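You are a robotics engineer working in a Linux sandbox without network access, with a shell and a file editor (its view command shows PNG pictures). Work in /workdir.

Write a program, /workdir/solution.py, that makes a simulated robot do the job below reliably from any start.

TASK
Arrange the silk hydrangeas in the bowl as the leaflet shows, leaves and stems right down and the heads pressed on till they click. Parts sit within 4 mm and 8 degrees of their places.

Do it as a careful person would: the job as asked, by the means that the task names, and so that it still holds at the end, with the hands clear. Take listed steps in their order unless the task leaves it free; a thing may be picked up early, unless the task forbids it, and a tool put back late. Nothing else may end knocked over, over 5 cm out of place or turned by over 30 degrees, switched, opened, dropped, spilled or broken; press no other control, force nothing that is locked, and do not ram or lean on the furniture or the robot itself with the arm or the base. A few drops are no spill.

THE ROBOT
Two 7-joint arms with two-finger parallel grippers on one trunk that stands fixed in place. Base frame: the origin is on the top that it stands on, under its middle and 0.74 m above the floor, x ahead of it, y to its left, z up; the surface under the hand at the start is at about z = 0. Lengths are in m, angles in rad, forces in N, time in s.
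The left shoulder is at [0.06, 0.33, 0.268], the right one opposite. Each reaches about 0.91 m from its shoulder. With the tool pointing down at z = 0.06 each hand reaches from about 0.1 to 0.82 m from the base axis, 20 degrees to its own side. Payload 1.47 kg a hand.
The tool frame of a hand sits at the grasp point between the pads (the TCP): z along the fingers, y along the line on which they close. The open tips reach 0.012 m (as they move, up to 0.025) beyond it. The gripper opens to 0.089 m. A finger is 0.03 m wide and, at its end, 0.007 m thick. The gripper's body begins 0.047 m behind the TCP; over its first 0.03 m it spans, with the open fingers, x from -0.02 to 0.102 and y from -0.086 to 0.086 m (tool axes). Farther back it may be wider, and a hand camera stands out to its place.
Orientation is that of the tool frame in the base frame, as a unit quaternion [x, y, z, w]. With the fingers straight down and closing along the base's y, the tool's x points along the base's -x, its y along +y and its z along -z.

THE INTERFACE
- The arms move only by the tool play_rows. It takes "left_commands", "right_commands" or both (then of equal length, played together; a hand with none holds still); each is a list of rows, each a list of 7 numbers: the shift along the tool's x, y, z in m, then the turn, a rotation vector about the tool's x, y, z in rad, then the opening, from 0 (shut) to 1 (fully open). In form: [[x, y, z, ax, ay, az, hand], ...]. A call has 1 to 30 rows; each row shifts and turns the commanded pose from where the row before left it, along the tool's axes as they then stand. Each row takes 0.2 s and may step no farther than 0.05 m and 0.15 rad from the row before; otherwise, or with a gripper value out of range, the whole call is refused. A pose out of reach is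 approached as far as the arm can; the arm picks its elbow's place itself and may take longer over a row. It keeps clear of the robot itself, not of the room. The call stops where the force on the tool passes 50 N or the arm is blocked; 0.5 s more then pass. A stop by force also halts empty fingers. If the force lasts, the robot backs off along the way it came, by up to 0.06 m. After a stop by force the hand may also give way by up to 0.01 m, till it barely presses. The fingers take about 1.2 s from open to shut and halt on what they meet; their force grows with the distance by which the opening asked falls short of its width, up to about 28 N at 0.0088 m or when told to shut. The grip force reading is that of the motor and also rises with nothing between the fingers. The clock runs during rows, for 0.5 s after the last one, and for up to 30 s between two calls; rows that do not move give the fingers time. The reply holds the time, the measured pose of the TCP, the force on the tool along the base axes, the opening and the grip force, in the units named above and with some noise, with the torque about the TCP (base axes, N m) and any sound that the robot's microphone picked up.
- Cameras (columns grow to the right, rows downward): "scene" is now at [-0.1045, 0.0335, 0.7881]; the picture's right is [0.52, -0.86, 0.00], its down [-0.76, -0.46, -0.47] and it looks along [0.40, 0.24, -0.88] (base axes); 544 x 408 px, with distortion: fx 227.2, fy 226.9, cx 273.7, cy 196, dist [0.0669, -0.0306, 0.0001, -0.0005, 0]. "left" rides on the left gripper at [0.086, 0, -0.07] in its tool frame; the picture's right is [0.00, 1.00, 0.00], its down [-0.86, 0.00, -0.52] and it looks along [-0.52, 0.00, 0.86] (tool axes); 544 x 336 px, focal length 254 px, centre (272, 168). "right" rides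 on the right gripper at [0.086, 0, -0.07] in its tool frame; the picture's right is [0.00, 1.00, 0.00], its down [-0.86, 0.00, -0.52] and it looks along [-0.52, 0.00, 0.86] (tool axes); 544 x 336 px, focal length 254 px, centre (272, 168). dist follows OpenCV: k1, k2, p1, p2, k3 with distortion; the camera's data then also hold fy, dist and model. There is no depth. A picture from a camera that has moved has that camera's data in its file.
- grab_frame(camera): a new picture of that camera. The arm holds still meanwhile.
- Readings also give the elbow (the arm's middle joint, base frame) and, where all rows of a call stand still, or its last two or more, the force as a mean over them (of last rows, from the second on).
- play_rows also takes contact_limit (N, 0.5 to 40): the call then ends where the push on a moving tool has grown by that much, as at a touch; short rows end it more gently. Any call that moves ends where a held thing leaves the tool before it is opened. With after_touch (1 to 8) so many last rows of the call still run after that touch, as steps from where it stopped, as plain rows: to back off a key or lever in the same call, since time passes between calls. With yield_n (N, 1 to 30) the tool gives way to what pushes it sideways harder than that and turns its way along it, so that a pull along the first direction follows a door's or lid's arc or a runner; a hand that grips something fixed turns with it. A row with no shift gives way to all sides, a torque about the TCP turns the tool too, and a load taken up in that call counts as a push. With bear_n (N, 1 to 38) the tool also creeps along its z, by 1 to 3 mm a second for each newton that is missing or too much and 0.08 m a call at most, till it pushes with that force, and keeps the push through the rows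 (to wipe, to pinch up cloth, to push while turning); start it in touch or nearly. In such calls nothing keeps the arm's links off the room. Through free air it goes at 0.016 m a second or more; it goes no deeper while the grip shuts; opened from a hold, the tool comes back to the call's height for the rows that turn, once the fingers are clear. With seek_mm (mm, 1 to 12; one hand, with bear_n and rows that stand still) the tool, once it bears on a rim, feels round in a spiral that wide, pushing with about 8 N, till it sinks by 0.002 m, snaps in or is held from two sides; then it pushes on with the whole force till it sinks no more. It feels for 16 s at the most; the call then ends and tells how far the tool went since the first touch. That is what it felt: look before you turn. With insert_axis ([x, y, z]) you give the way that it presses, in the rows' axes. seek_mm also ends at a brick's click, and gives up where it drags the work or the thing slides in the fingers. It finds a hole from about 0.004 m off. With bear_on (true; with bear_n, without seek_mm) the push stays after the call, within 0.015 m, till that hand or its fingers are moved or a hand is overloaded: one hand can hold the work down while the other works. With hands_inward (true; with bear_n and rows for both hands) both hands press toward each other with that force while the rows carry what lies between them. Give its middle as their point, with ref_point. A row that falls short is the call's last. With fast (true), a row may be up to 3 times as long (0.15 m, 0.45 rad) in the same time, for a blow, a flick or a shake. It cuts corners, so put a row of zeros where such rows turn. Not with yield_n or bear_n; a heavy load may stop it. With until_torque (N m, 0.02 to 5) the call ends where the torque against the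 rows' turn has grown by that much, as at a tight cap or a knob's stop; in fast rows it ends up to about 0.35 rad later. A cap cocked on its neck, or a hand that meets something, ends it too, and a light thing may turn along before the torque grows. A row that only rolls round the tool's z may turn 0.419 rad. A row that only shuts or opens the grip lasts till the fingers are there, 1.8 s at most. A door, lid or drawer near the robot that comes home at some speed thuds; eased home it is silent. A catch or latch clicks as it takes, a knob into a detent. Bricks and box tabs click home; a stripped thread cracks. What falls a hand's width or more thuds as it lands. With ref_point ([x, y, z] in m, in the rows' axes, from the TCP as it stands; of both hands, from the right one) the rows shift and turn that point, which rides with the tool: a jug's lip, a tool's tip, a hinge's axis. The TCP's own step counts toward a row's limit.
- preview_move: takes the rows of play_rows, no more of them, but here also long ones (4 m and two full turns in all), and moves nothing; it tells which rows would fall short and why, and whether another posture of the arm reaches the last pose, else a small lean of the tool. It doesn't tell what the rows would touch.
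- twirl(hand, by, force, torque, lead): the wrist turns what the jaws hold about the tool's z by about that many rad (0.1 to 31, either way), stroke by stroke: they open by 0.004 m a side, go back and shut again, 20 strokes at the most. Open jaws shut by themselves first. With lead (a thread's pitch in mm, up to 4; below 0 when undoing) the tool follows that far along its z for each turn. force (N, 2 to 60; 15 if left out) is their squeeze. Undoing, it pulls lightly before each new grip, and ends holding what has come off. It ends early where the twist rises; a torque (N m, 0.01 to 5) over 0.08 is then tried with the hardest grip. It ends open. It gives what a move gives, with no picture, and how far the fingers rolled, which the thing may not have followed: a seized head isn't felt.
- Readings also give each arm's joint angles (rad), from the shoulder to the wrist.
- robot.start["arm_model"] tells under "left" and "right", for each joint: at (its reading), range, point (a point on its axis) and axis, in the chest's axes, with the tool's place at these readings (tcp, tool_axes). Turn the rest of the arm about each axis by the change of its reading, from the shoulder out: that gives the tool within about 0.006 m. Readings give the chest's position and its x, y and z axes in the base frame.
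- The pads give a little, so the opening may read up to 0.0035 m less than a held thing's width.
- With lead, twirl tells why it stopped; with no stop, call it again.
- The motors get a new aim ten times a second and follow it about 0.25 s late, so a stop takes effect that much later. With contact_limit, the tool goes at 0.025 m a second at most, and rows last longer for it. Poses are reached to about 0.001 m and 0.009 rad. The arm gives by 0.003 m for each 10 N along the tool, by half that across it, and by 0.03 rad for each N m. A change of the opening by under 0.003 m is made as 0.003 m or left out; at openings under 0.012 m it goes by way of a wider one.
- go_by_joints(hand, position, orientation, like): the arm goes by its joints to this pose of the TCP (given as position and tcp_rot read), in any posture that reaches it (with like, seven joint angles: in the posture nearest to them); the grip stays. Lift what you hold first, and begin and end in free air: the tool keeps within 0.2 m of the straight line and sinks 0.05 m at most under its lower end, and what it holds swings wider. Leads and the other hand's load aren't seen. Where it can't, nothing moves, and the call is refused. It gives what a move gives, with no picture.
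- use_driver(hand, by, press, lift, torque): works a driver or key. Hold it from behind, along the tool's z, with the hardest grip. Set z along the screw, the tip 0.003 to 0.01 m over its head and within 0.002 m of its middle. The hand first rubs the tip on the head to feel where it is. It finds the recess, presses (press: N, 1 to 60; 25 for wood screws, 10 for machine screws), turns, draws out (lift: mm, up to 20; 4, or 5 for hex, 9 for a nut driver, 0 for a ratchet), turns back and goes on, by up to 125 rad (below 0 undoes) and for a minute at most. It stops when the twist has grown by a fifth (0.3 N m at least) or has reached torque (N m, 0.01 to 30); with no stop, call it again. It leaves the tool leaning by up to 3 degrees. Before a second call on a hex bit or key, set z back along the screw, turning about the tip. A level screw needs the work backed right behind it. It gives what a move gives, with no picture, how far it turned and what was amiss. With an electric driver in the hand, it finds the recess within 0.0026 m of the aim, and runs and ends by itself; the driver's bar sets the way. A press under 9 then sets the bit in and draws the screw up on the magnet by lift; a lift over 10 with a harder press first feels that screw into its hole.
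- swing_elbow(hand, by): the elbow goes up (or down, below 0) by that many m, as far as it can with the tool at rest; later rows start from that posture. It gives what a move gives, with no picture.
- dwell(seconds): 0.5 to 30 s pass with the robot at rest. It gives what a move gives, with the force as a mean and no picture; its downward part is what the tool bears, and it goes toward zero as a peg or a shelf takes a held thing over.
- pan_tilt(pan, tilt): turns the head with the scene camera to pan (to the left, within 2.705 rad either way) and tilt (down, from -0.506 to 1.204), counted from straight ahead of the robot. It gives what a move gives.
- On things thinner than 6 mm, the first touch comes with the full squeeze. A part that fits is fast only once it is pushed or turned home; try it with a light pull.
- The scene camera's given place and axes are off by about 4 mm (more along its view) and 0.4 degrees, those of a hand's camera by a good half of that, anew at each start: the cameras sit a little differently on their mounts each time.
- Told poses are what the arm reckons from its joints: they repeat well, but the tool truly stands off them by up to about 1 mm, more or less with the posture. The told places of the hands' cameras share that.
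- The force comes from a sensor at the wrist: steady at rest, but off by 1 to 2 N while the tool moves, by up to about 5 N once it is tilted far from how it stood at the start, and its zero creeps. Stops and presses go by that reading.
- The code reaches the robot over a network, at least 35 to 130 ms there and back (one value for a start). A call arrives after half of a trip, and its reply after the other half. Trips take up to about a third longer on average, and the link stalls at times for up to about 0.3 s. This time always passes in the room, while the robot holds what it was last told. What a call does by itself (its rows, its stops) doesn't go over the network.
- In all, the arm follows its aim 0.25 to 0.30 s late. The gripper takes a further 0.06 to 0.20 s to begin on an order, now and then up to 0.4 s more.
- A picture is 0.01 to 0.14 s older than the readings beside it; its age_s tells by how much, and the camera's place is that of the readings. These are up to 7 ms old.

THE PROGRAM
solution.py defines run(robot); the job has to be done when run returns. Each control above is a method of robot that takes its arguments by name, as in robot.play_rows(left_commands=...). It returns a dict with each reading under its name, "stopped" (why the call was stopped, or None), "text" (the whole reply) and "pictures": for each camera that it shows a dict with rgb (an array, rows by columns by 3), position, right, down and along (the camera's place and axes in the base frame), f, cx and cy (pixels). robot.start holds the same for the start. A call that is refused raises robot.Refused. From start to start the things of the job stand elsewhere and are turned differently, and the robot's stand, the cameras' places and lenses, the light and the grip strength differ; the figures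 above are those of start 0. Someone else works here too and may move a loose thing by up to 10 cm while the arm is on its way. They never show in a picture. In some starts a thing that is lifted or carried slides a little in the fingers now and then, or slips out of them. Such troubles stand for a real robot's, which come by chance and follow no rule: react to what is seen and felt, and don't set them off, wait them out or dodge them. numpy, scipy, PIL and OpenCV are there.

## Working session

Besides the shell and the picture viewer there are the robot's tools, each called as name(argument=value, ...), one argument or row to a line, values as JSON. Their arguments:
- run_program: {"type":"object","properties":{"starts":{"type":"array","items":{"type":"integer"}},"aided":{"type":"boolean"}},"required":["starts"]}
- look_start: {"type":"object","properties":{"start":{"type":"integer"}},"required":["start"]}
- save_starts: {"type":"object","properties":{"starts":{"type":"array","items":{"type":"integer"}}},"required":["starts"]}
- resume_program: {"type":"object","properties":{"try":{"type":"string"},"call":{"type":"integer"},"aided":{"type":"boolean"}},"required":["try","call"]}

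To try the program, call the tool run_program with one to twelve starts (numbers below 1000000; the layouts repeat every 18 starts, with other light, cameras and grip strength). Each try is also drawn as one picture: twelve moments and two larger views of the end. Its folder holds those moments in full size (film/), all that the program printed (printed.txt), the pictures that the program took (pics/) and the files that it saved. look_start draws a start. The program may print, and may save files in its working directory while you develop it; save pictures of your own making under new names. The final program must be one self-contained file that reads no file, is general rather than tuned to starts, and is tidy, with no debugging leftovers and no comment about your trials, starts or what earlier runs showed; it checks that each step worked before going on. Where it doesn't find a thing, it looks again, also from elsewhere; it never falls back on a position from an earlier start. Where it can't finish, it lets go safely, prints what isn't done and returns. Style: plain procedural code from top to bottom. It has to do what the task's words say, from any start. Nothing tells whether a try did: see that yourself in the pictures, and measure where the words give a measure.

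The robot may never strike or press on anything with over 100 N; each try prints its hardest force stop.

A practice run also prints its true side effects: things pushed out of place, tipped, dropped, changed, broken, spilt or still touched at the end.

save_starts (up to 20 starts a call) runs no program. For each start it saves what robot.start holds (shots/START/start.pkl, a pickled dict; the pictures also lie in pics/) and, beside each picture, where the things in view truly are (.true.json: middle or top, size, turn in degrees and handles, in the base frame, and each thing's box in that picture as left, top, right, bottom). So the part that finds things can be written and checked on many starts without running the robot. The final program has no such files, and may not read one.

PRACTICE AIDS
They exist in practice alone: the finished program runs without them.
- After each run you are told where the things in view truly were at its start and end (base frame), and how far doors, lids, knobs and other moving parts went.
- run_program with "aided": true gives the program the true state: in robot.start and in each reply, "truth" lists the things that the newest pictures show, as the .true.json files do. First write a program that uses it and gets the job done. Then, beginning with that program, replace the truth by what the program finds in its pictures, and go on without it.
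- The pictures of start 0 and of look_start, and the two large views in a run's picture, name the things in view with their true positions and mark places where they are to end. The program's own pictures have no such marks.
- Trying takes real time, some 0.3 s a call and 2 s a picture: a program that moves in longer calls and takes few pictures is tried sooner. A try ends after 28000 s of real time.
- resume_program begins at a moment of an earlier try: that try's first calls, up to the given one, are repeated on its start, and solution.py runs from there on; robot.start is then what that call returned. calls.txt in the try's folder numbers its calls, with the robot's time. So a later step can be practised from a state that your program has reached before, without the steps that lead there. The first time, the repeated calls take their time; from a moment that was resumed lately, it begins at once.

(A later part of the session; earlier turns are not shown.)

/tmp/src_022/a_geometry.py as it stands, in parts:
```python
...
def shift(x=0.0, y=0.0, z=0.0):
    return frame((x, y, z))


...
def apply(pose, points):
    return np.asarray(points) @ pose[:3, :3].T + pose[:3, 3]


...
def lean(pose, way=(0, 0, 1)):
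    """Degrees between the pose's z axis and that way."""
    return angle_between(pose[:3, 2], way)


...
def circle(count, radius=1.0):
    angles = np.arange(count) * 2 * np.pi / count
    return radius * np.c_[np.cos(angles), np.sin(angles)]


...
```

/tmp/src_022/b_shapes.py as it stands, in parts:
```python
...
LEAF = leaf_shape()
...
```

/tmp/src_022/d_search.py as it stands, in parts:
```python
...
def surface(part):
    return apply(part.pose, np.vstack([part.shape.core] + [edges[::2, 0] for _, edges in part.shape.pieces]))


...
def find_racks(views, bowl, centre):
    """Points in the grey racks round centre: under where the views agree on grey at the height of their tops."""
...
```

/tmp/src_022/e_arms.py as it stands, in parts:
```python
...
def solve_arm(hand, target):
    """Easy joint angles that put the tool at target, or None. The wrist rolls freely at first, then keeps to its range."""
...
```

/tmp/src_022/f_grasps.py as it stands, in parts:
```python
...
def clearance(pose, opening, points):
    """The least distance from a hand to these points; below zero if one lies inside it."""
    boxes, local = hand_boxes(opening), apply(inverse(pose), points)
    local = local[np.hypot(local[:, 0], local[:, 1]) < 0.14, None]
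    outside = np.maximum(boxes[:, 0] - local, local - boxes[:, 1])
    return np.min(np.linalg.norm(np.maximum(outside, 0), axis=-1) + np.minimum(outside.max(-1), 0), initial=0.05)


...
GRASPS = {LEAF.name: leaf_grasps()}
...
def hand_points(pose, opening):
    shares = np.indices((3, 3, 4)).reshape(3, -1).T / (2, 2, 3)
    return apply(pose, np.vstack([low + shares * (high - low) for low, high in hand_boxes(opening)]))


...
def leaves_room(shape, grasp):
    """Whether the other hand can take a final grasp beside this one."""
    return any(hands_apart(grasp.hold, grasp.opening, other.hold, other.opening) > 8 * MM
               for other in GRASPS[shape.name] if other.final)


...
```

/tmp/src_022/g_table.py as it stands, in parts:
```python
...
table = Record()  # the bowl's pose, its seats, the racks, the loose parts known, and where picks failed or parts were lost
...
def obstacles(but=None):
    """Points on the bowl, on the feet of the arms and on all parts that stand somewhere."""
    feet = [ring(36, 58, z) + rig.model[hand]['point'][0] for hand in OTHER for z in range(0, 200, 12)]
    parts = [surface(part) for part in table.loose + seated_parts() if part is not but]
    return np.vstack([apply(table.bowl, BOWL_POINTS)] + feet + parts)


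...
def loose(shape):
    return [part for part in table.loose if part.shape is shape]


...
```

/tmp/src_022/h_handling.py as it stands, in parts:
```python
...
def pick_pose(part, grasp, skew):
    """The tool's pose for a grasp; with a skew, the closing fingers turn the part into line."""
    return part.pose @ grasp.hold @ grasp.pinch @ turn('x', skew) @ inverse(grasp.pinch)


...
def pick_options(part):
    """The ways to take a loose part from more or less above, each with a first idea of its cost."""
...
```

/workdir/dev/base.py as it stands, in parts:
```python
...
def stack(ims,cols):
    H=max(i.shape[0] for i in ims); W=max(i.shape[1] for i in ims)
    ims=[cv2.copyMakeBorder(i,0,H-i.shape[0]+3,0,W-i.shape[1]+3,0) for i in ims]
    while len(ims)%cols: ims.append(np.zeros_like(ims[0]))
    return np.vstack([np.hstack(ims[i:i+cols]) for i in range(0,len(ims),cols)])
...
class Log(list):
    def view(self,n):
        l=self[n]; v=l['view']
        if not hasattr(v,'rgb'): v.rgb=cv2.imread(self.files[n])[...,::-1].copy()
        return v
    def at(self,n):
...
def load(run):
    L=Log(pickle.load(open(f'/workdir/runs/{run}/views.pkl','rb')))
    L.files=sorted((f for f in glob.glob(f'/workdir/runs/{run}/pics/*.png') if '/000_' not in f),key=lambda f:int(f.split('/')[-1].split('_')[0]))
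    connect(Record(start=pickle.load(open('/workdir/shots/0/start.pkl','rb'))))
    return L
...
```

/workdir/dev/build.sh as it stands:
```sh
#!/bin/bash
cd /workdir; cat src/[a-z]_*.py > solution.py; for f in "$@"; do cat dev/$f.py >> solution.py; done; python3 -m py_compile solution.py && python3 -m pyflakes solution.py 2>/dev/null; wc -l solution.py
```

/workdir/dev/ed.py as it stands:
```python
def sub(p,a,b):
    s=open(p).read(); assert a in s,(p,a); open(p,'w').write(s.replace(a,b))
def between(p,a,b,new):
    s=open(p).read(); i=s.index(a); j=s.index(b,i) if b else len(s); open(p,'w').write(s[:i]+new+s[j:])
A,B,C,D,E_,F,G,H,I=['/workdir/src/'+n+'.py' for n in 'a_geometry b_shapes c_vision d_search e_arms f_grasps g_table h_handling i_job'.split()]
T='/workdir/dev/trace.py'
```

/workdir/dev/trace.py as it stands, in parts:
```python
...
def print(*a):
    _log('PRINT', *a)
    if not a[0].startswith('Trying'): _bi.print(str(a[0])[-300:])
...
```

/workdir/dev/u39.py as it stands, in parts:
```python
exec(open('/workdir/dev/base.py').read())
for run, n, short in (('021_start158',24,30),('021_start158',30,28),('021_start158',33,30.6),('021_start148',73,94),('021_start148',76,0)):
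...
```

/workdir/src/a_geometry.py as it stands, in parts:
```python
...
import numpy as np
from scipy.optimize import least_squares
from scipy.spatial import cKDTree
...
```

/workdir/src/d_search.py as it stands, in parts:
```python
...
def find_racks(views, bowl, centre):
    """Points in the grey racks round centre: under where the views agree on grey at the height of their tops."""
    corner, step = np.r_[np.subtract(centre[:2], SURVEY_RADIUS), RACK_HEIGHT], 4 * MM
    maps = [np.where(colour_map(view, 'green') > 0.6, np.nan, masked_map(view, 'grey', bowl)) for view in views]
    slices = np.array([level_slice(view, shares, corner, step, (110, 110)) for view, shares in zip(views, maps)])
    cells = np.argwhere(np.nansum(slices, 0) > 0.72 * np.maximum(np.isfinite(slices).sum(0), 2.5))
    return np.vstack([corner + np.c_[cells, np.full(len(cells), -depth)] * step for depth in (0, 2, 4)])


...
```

View /workdir/dev/v.png

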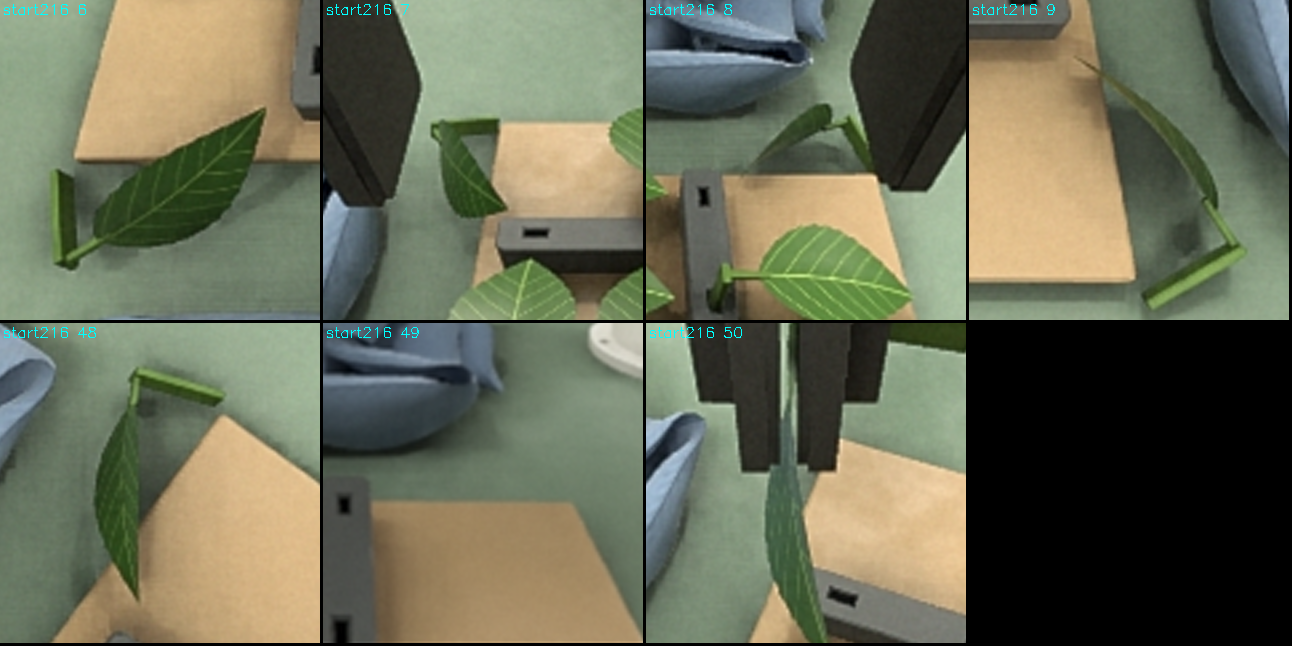

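```bash
cd /workdir; cat > dev/u40.py <<'EOF'
# run n : list the cheapest picks for the loose leaves at view n, with the cost's parts
exec(open('/workdir/dev/base.py').read())
L=load(sys.argv[1]); n=int(sys.argv[2]); L.at(n)
print('racks', len(table.racks))
for part in loose(LEAF):
    body, points = surface(part), obstacles(but=part)
    d = cKDTree(table.racks).query(body)[0].min()
    print('part', apply(part.pose, LEAF.middle)*1000, 'rack dist %.0f' % (d*1000), 'low %.1f' % (body[:,2].min()*1000))
    k=0
    for o in sorted(pick_options(part), key=lambda o:o.cost)[:int(sys.argv[3])]:
        g=o.grasp; pose=pick_pose(part,g,o.skew)
        way = [pose @ shift(z=-back) for back in (0, 0.03, 0.06, 0.1, 0.15)]
        height = hand_points(pose, g.opening)[:, 2].min() - max(0, body[:, 2].min())
        rack_room = min(clearance(pose, gape, table.racks) for gape in (g.width, g.opening))
        room = min(clearance(stop, g.opening, points) for stop in way)
        print(' ', o.hand, [x is g for x in GRASPS['leaf']].index(True), o.skew, 'tilt %.0f cost %.2f h %.0f rack %.0f self %.1f room %.0f' % (lean(pose,(0,0,-1)), o.cost, height*1e3, rack_room*1e3, clearance(pose,g.opening,body)*1e3, room*1e3), leaves_room(LEAF,g), solve_arm(o.hand,pose) is not None)
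im=np.zeros((600,600,3),np.uint8)
for P,c in ((table.racks,(160,160,160)),(np.vstack([surface(p) for p in table.loose]),(0,255,0))):
    for p in P: cv2.circle(im,(int(300-p[1]*1200),int(750-p[0]*1200)),1,c,-1)
cv2.imwrite('dev/v.png',im)
EOF
python3 dev/u40.py 022_start216 47 24
```

```text
racks 1851
part [ 245.6 -146.3   19.8] rack dist 15 low -3.1
  right 4 0 tilt 20 cost 3.73 h 18 rack -3 self 9.1 room 50 True True
  right 8 0 tilt 24 cost 3.91 h 16 rack -3 self 8.7 room 50 True True
  right 4 10 tilt 11 cost 3.99 h 21 rack -3 self 9.7 room 50 True True
  right 12 0 tilt 23 cost 4.09 h 20 rack -3 self 9.3 room 50 True True
  right 8 10 tilt 18 cost 4.26 h 19 rack -5 self 7.0 room 50 True True
  right 5 0 tilt 20 cost 4.31 h 18 rack -3 self 9.1 room 50 True True
  right 12 10 tilt 16 cost 4.39 h 23 rack -2 self 9.2 room 50 True True
  right 4 20 tilt 9 cost 4.51 h 22 rack -3 self 7.6 room 50 True True
  right 9 0 tilt 24 cost 4.54 h 16 rack -3 self 8.7 room 50 True True
  right 5 -10 tilt 11 cost 4.56 h 21 rack -3 self 9.7 room 50 True True
  right 13 0 tilt 23 cost 4.65 h 20 rack -3 self 9.3 room 50 True True
  right 22 0 tilt 20 cost 4.73 h 30 rack -1 self 9.1 room 50 True True
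  right 8 20 tilt 16 cost 4.83 h 21 rack -3 self 4.8 room 50 True True
  right 4 -10 tilt 29 cost 4.86 h 16 rack -2 self 6.5 room 50 True True
  right 26 0 tilt 23 cost 4.87 h 28 rack -2 self 9.2 room 50 True True
  right 9 -10 tilt 18 cost 4.90 h 19 rack -5 self 7.0 room 50 True True
  right 12 20 tilt 13 cost 4.92 h 25 rack -1 self 7.3 room 50 True True
  right 13 -10 tilt 16 cost 4.96 h 23 rack -2 self 9.2 room 50 True True
  right 8 -10 tilt 32 cost 4.99 h 14 rack -4 self 6.8 room 50 True True
  right 22 10 tilt 11 cost 4.99 h 33 rack 1 self 9.5 room 50 True True
  right 5 -20 tilt 9 cost 5.09 h 22 rack -3 self 7.6 room 50 True True
  right 26 10 tilt 15 cost 5.18 h 30 rack -0 self 9.5 room 50 True True
  right 12 -10 tilt 31 cost 5.19 h 18 rack -3 self 7.2 room 50 True True
  right 37 0 tilt 13 cost 5.27 h -6 rack 25 self 7.4 room 50 False True
```

View /workdir/dev/v.png

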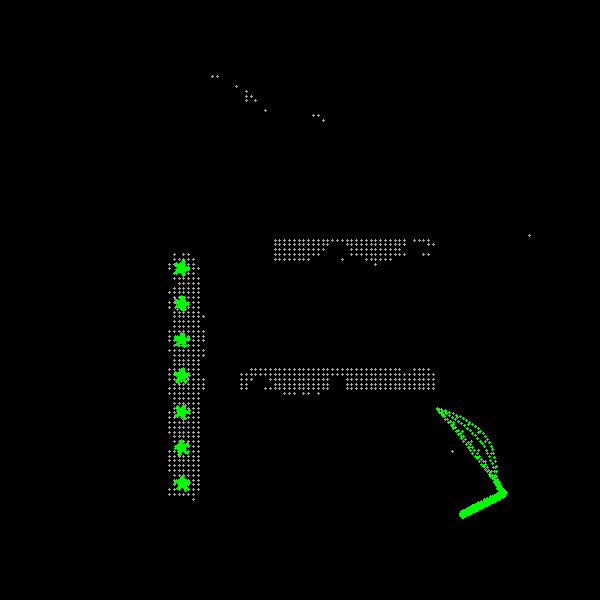

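```bash
cd /workdir; grep -n -A9 "put_in \[30.0, 52.0" runs/022_start229/out.txt | cut -c1-170 | grep -v "PICK\|refit"; echo; grep -n -A9 "put_in \[-30.0, 52.0" runs/022_start231/out.txt | cut -c1-170 | grep -v "PICK\|refit"; echo; tail -12 runs/022_start229/out.txt | cut -c1-170; tail -12 runs/022_start231/out.txt | cut -c1-170
```

```text
112: 331.7   put_in [30.0, 52.0, -28.0] yaw 120
113- 337.4    hold put_in v73 2 0.48 [ 0.4 -0.4  1.4 -0.4 -0.7  0. ] 
114- 341.3    sink 5 high -0.0 False [ 1.  -0.3] [-0.6 -0.4  0.7] True
115- 344.9    ease high -0.2 [ 1.5 -0.2] tilt 0.4 [-0.6 -0.7  7.9] []
116- 344.9    release [-0.6 -0.7  7.9]
117- 347.9    seat short stem True v75 0.47 [ 0.5 -0.5  0.5 -0.5 -0.8  0.1] 
121- 357.9    close left True 11.5 27.6 [-0.2 -0.5  0.4]
--
186: 532.2   put_in [30.0, 52.0, 30.0] yaw -180
187- 538.4    sink 7 high 2.9 False [ 0.7 -0.4] [-0.4  0.1  2.6] True
188- 540.9   play sink left False {'step': 0.004, 'contact_limit': 22} [  5.5   0.  -14.8   0.1   0.4  -0.2] [ 0.9 -0.2  2.4] ['heard: snap']
189- 540.9    sink 22 high 2.0 True [-0.1 -0.2] [ 0.9 -0.2  2.4] True
190- 540.9    release [ 0.9 -0.2  2.4]
191- 543.3    seat white head True v120 0.70 [ 1.1  2.4  1.  -0.   0.   0. ] 
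195- 550.3    close left True 52.0 26.8 [-0.2 -0.4  0.9]

127: 397.2   put_in [-30.0, 52.0, -28.0] yaw -180
128- 399.1    hold put_in v86 2 0.67 [ 0.2 -0.1  0.3 -0.1  0.5  0. ] 
129- 402.9    sink 5 high -0.6 False [ 0.6 -0. ] [ 0.3 -0.4  0.6] True
130- 406.5    ease high -0.5 [1.9 0.4] tilt 0.3 [-0.1  0.6  8.5] []
131- 406.5    release [-0.1  0.6  8.5]
132- 409.6    seat short stem True v88 0.51 [-0.1 -0.3  0.  -0.2 -0.4  0.1] 
136- 420.3    close left True 11.7 28.2 [-0.2 -0.5  0.2]
--
224: 646.6   put_in [-30.0, 52.0, 30.0] yaw -150
225- 651.8    sink 7 high 1.6 False [ 0.1 -0.1] [-0.2  0.2  2.1] True
226- 653.5   play sink left False {'step': 0.004, 'contact_limit': 22} [  4.7   2.4 -13.1   0.1   0.4  -0.1] [-0.5  1.2  2.4] ['heard: snap']
227- 653.5    sink 22 high 0.3 True [0.3 0.1] [-0.5  1.2  2.4] True
228- 653.5    release [-0.5  1.2  2.4]
229- 656.1    seat blue head True v141 0.66 [ 1.4  0.7  0.4 -0.   0.   0. ] 
233- 663.5    close left True 51.9 27.9 [-0.4 -0.5  0.4]

 656.2    refit pick_up v141 5 0.81 [-0.   0.2  0.   0.   0.   0. ] 
 661.2    close left True 52.0 27.5 [-0.1 -0.3  1. ]
 668.0    hold inspect v143 2 0.69 [ 1.8 -0.1  2.  -0.1 -0.   0. ] 
 668.0   put_in [0.0, 0.0, 66.0] yaw -180
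 674.9    sink 7 high 3.1 False [0.6 0.1] [ 0.3 -0.2  3. ] True
 679.0   play sink left False {'step': 0.004, 'contact_limit': 22} [  5.3   1.2 -14.4   0.1   0.3   0.1] [0.4 0.4 2.5] ['heard: snap']
 679.0    sink 22 high 1.6 True [-0.3 -0.3] [0.4 0.4 2.5] True
 679.0    release [0.4 0.4 2.5]
 681.2    seat pink head True v145 0.80 [ 0.2  0.9  1.4 -0.   0.  -0. ] 
 691.4 CHECK_BOWL v149 [296.9 288.3  73.1] 0.11 []
 696.5 PRINT The arrangement is complete.
 696.5 END cpu 35
 685.0    refit pick_up v147 5 0.86 [-0.   0.2  0.   0.   0.  -0. ] 
 690.5    close left True 52.4 26.9 [-0.4 -0.2 -0.1]
 698.1    hold inspect v149 2 0.69 [ 1.8 -0.1 -0.5 -0.  -0.4 -0. ] 
 698.1   put_in [0.0, 0.0, 66.0] yaw -180
 704.0    sink 7 high 1.8 False [1.6 0.4] [-0.5 -1.1  2.1] True
 707.5   play sink left False {'step': 0.004, 'contact_limit': 22} [  4.3   1.3 -13.2  -0.4   0.5   0.2] [ 1.  -1.7  1.7] ['heard: snap']
 707.5    sink 22 high 0.3 True [-0.7 -0.4] [ 1.  -1.7  1.7] True
 708.3    release [ 1.4 -2.4  0.3]
 710.5    seat pink head True v151 0.83 [ 1.7  1.5  1.  -0.   0.  -0. ] 
 720.5 CHECK_BOWL v155 [296.7 288.   74.1] 0.06 []
 724.7 PRINT The arrangement is complete.
 724.7 END cpu 35
```

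```bash
cd /workdir; cat > dev/u41.py <<'EOF'
import pickle, glob, numpy as np, sys
from types import SimpleNamespace
out=[]
for d in sorted(glob.glob('runs/01[5-9]_*')):
    try: V=pickle.load(open(d+'/views.pkl','rb'))
    except Exception as e: continue
    bowl=None; hist={}
    for n,v in enumerate(V):
        for t in v['truth']:
            if t['name']=='flower bowl': bowl=np.array(t['centre'])
        if bowl is None: continue
        for t in v['truth']:
            if 'head' in t['name'] and 'centre' in t:
                c=np.array(t['centre'])
                for k,p in enumerate([(0,0,.165)]+[(.06*np.cos(a),.06*np.sin(a),.129) for a in np.radians(range(0,360,60))]):
                    e=(c-np.r_[bowl[:2],0]-p)*1000
                    if abs(e).max()<6 and abs(e[2])<1.6: hist.setdefault(k,[]).append((n,round(float(np.hypot(*e[:2])),1),t.get('tilt')))
    for k,h in hist.items():
        if h[-1][1]>1.7: print(d[5:],k,[x for i,x in enumerate(h) if i==0 or x[1:]!=h[i-1][1:]][:8], 'last', h[-1])
        out.append(h[-1][1])
print(len(out), np.histogram(out,[0,.5,1,1.5,2,2.5,3,3.5,4,9])[0])
EOF
python3 dev/u41.py
```

```text
017_start55 2 [(130, 2.9, 2)] last (152, 2.9, 2)
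017_start60 3 [(135, 2.0, 2)] last (148, 2.0, 2)
017_start62 4 [(133, 2.0, 2)] last (144, 2.0, 2)
017_start66 3 [(139, 2.0, 2), (142, 2.3, 2)] last (153, 2.3, 2)
019_start111 2 [(158, 0.0, 0), (183, 2.9, 2)] last (190, 2.9, 2)
019_start120 2 [(141, 2.0, 1)] last (177, 2.0, 1)
89 [66  0 17  0  4  2  0  0  0]
```

```bash
cd /workdir; cat > /tmp/e2.py <<'EOF'
exec(open('/workdir/dev/ed.py').read())
sub(D, """    cells = np.argwhere(np.nansum(slices, 0) > 0.72 * np.maximum(np.isfinite(slices).sum(0), 2.5))
""", """    grey = np.nansum(slices, 0) > 0.72 * np.maximum(np.isfinite(slices).sum(0), 2.5)
    cells = np.argwhere(binary_opening(grey, np.ones((2, 2))))
""")
sub(A, "from scipy.optimize", "from scipy.ndimage import binary_opening\nfrom scipy.optimize")
EOF
python3 /tmp/e2.py; cat > dev/u42.py <<'EOF'
exec(open('/workdir/dev/base.py').read())
ims=[]
for d in sorted(glob.glob('runs/022_*')):
    L=load(d[5:]); ns=[n for n,l in enumerate(L) if l['who']=='look_round'][6:10]
    L.at(10); views=[L.view(n) for n in ns]
    R=find_racks(views, table.bowl, table.bowl[:3,3]+(0.06,-0.32,0))
    im=np.zeros((240,300,3),np.uint8)
    for P,c in ((R,(160,160,160)),(np.vstack([surface(p) for p in table.loose]),(0,255,0))):
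        for p in P: cv2.circle(im,(int(130-p[1]*600),int(350-p[0]*600)),1 if c[0] else 0,c,-1)
    ims.append(im)
cv2.imwrite('dev/v.png',stack(ims,4))
EOF
python3 dev/u42.py; dev/build.sh trace
```

```text
1595 solution.pyTraceback (most recent call last):
  File "/workdir/dev/u42.py", line 8, in <module>
    for P,c in ((R,(160,160,160)),(np.vstack([surface(p) for p in table.loose]),(0,255,0))):
                                   ~~~~~~~~~^^^^^^^^^^^^^^^^^^^^^^^^^^^^^^^^^^^
    return _nx.concatenate(arrs, 0, dtype=dtype, casting=casting)
           ~~~~~~~~~~~~~~~^^^^^^^^^^^^^^^^^^^^^^^^^^^^^^^^^^^^^^^
ValueError: need at least one array to concatenate
```

View /workdir/dev/v.png

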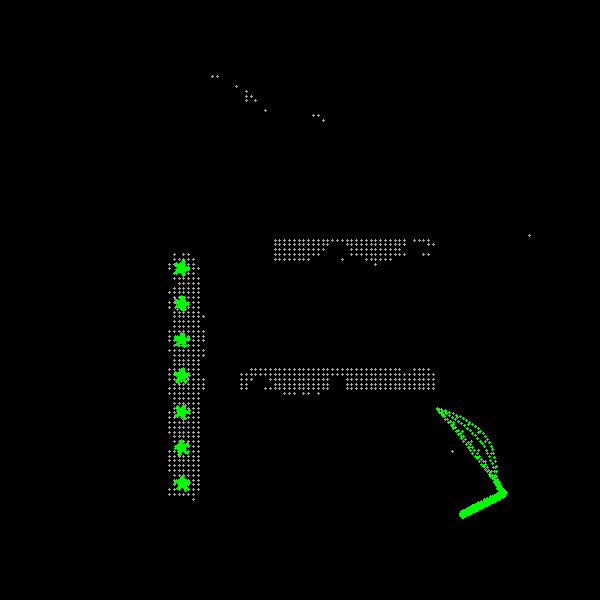

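```bash
cd /workdir; cat > dev/u42.py <<'EOF'
exec(open('/workdir/dev/base.py').read())
ims=[]
for d in sorted(glob.glob('runs/022_*')):
    L=load(d[5:]); k=next(n for n,l in enumerate(L) if l['who']=='pick_up')
    L.at(k); views=[L.view(n) for n in range(k-4,k)]
    print(d[5:], k, [L[n]['hand'][0] for n in range(k)], len(table.racks))
    R=find_racks(views, table.bowl, table.bowl[:3,3]+(0.06,-0.32,0))
    im=np.zeros((240,300,3),np.uint8)
    for P,c in ((R,(160,160,160)),(np.vstack([surface(p) for p in table.loose]),(0,255,0))):
        for p in P: cv2.circle(im,(int(130-p[1]*600),int(350-p[0]*600)),1 if c[0] else 0,c,-1)
    ims.append(im)
cv2.imwrite('dev/v.png',stack(ims,4))
EOF
python3 dev/u42.py | sed "s/', '//g"
```

```text
022_start216 10 ['llllrrrrrr'] 1851
022_start220 10 ['llllrrrrrr'] 1890
022_start221 10 ['llllrrrrrr'] 2166
022_start222 10 ['llllrrrrrr'] 2151
022_start223 11 ['llllrrrrrrr'] 1986
022_start224 10 ['llllrrrrrr'] 2133
022_start225 11 ['llllrrrrrrr'] 2028
022_start226 10 ['llllrrrrrr'] 1938
022_start227 10 ['llllrrrrrr'] 1911
022_start228 10 ['llllrrrrrr'] 2367
022_start229 10 ['llllrrrrrr'] 2043
022_start231 11 ['llllrrrrrrr'] 2091
```

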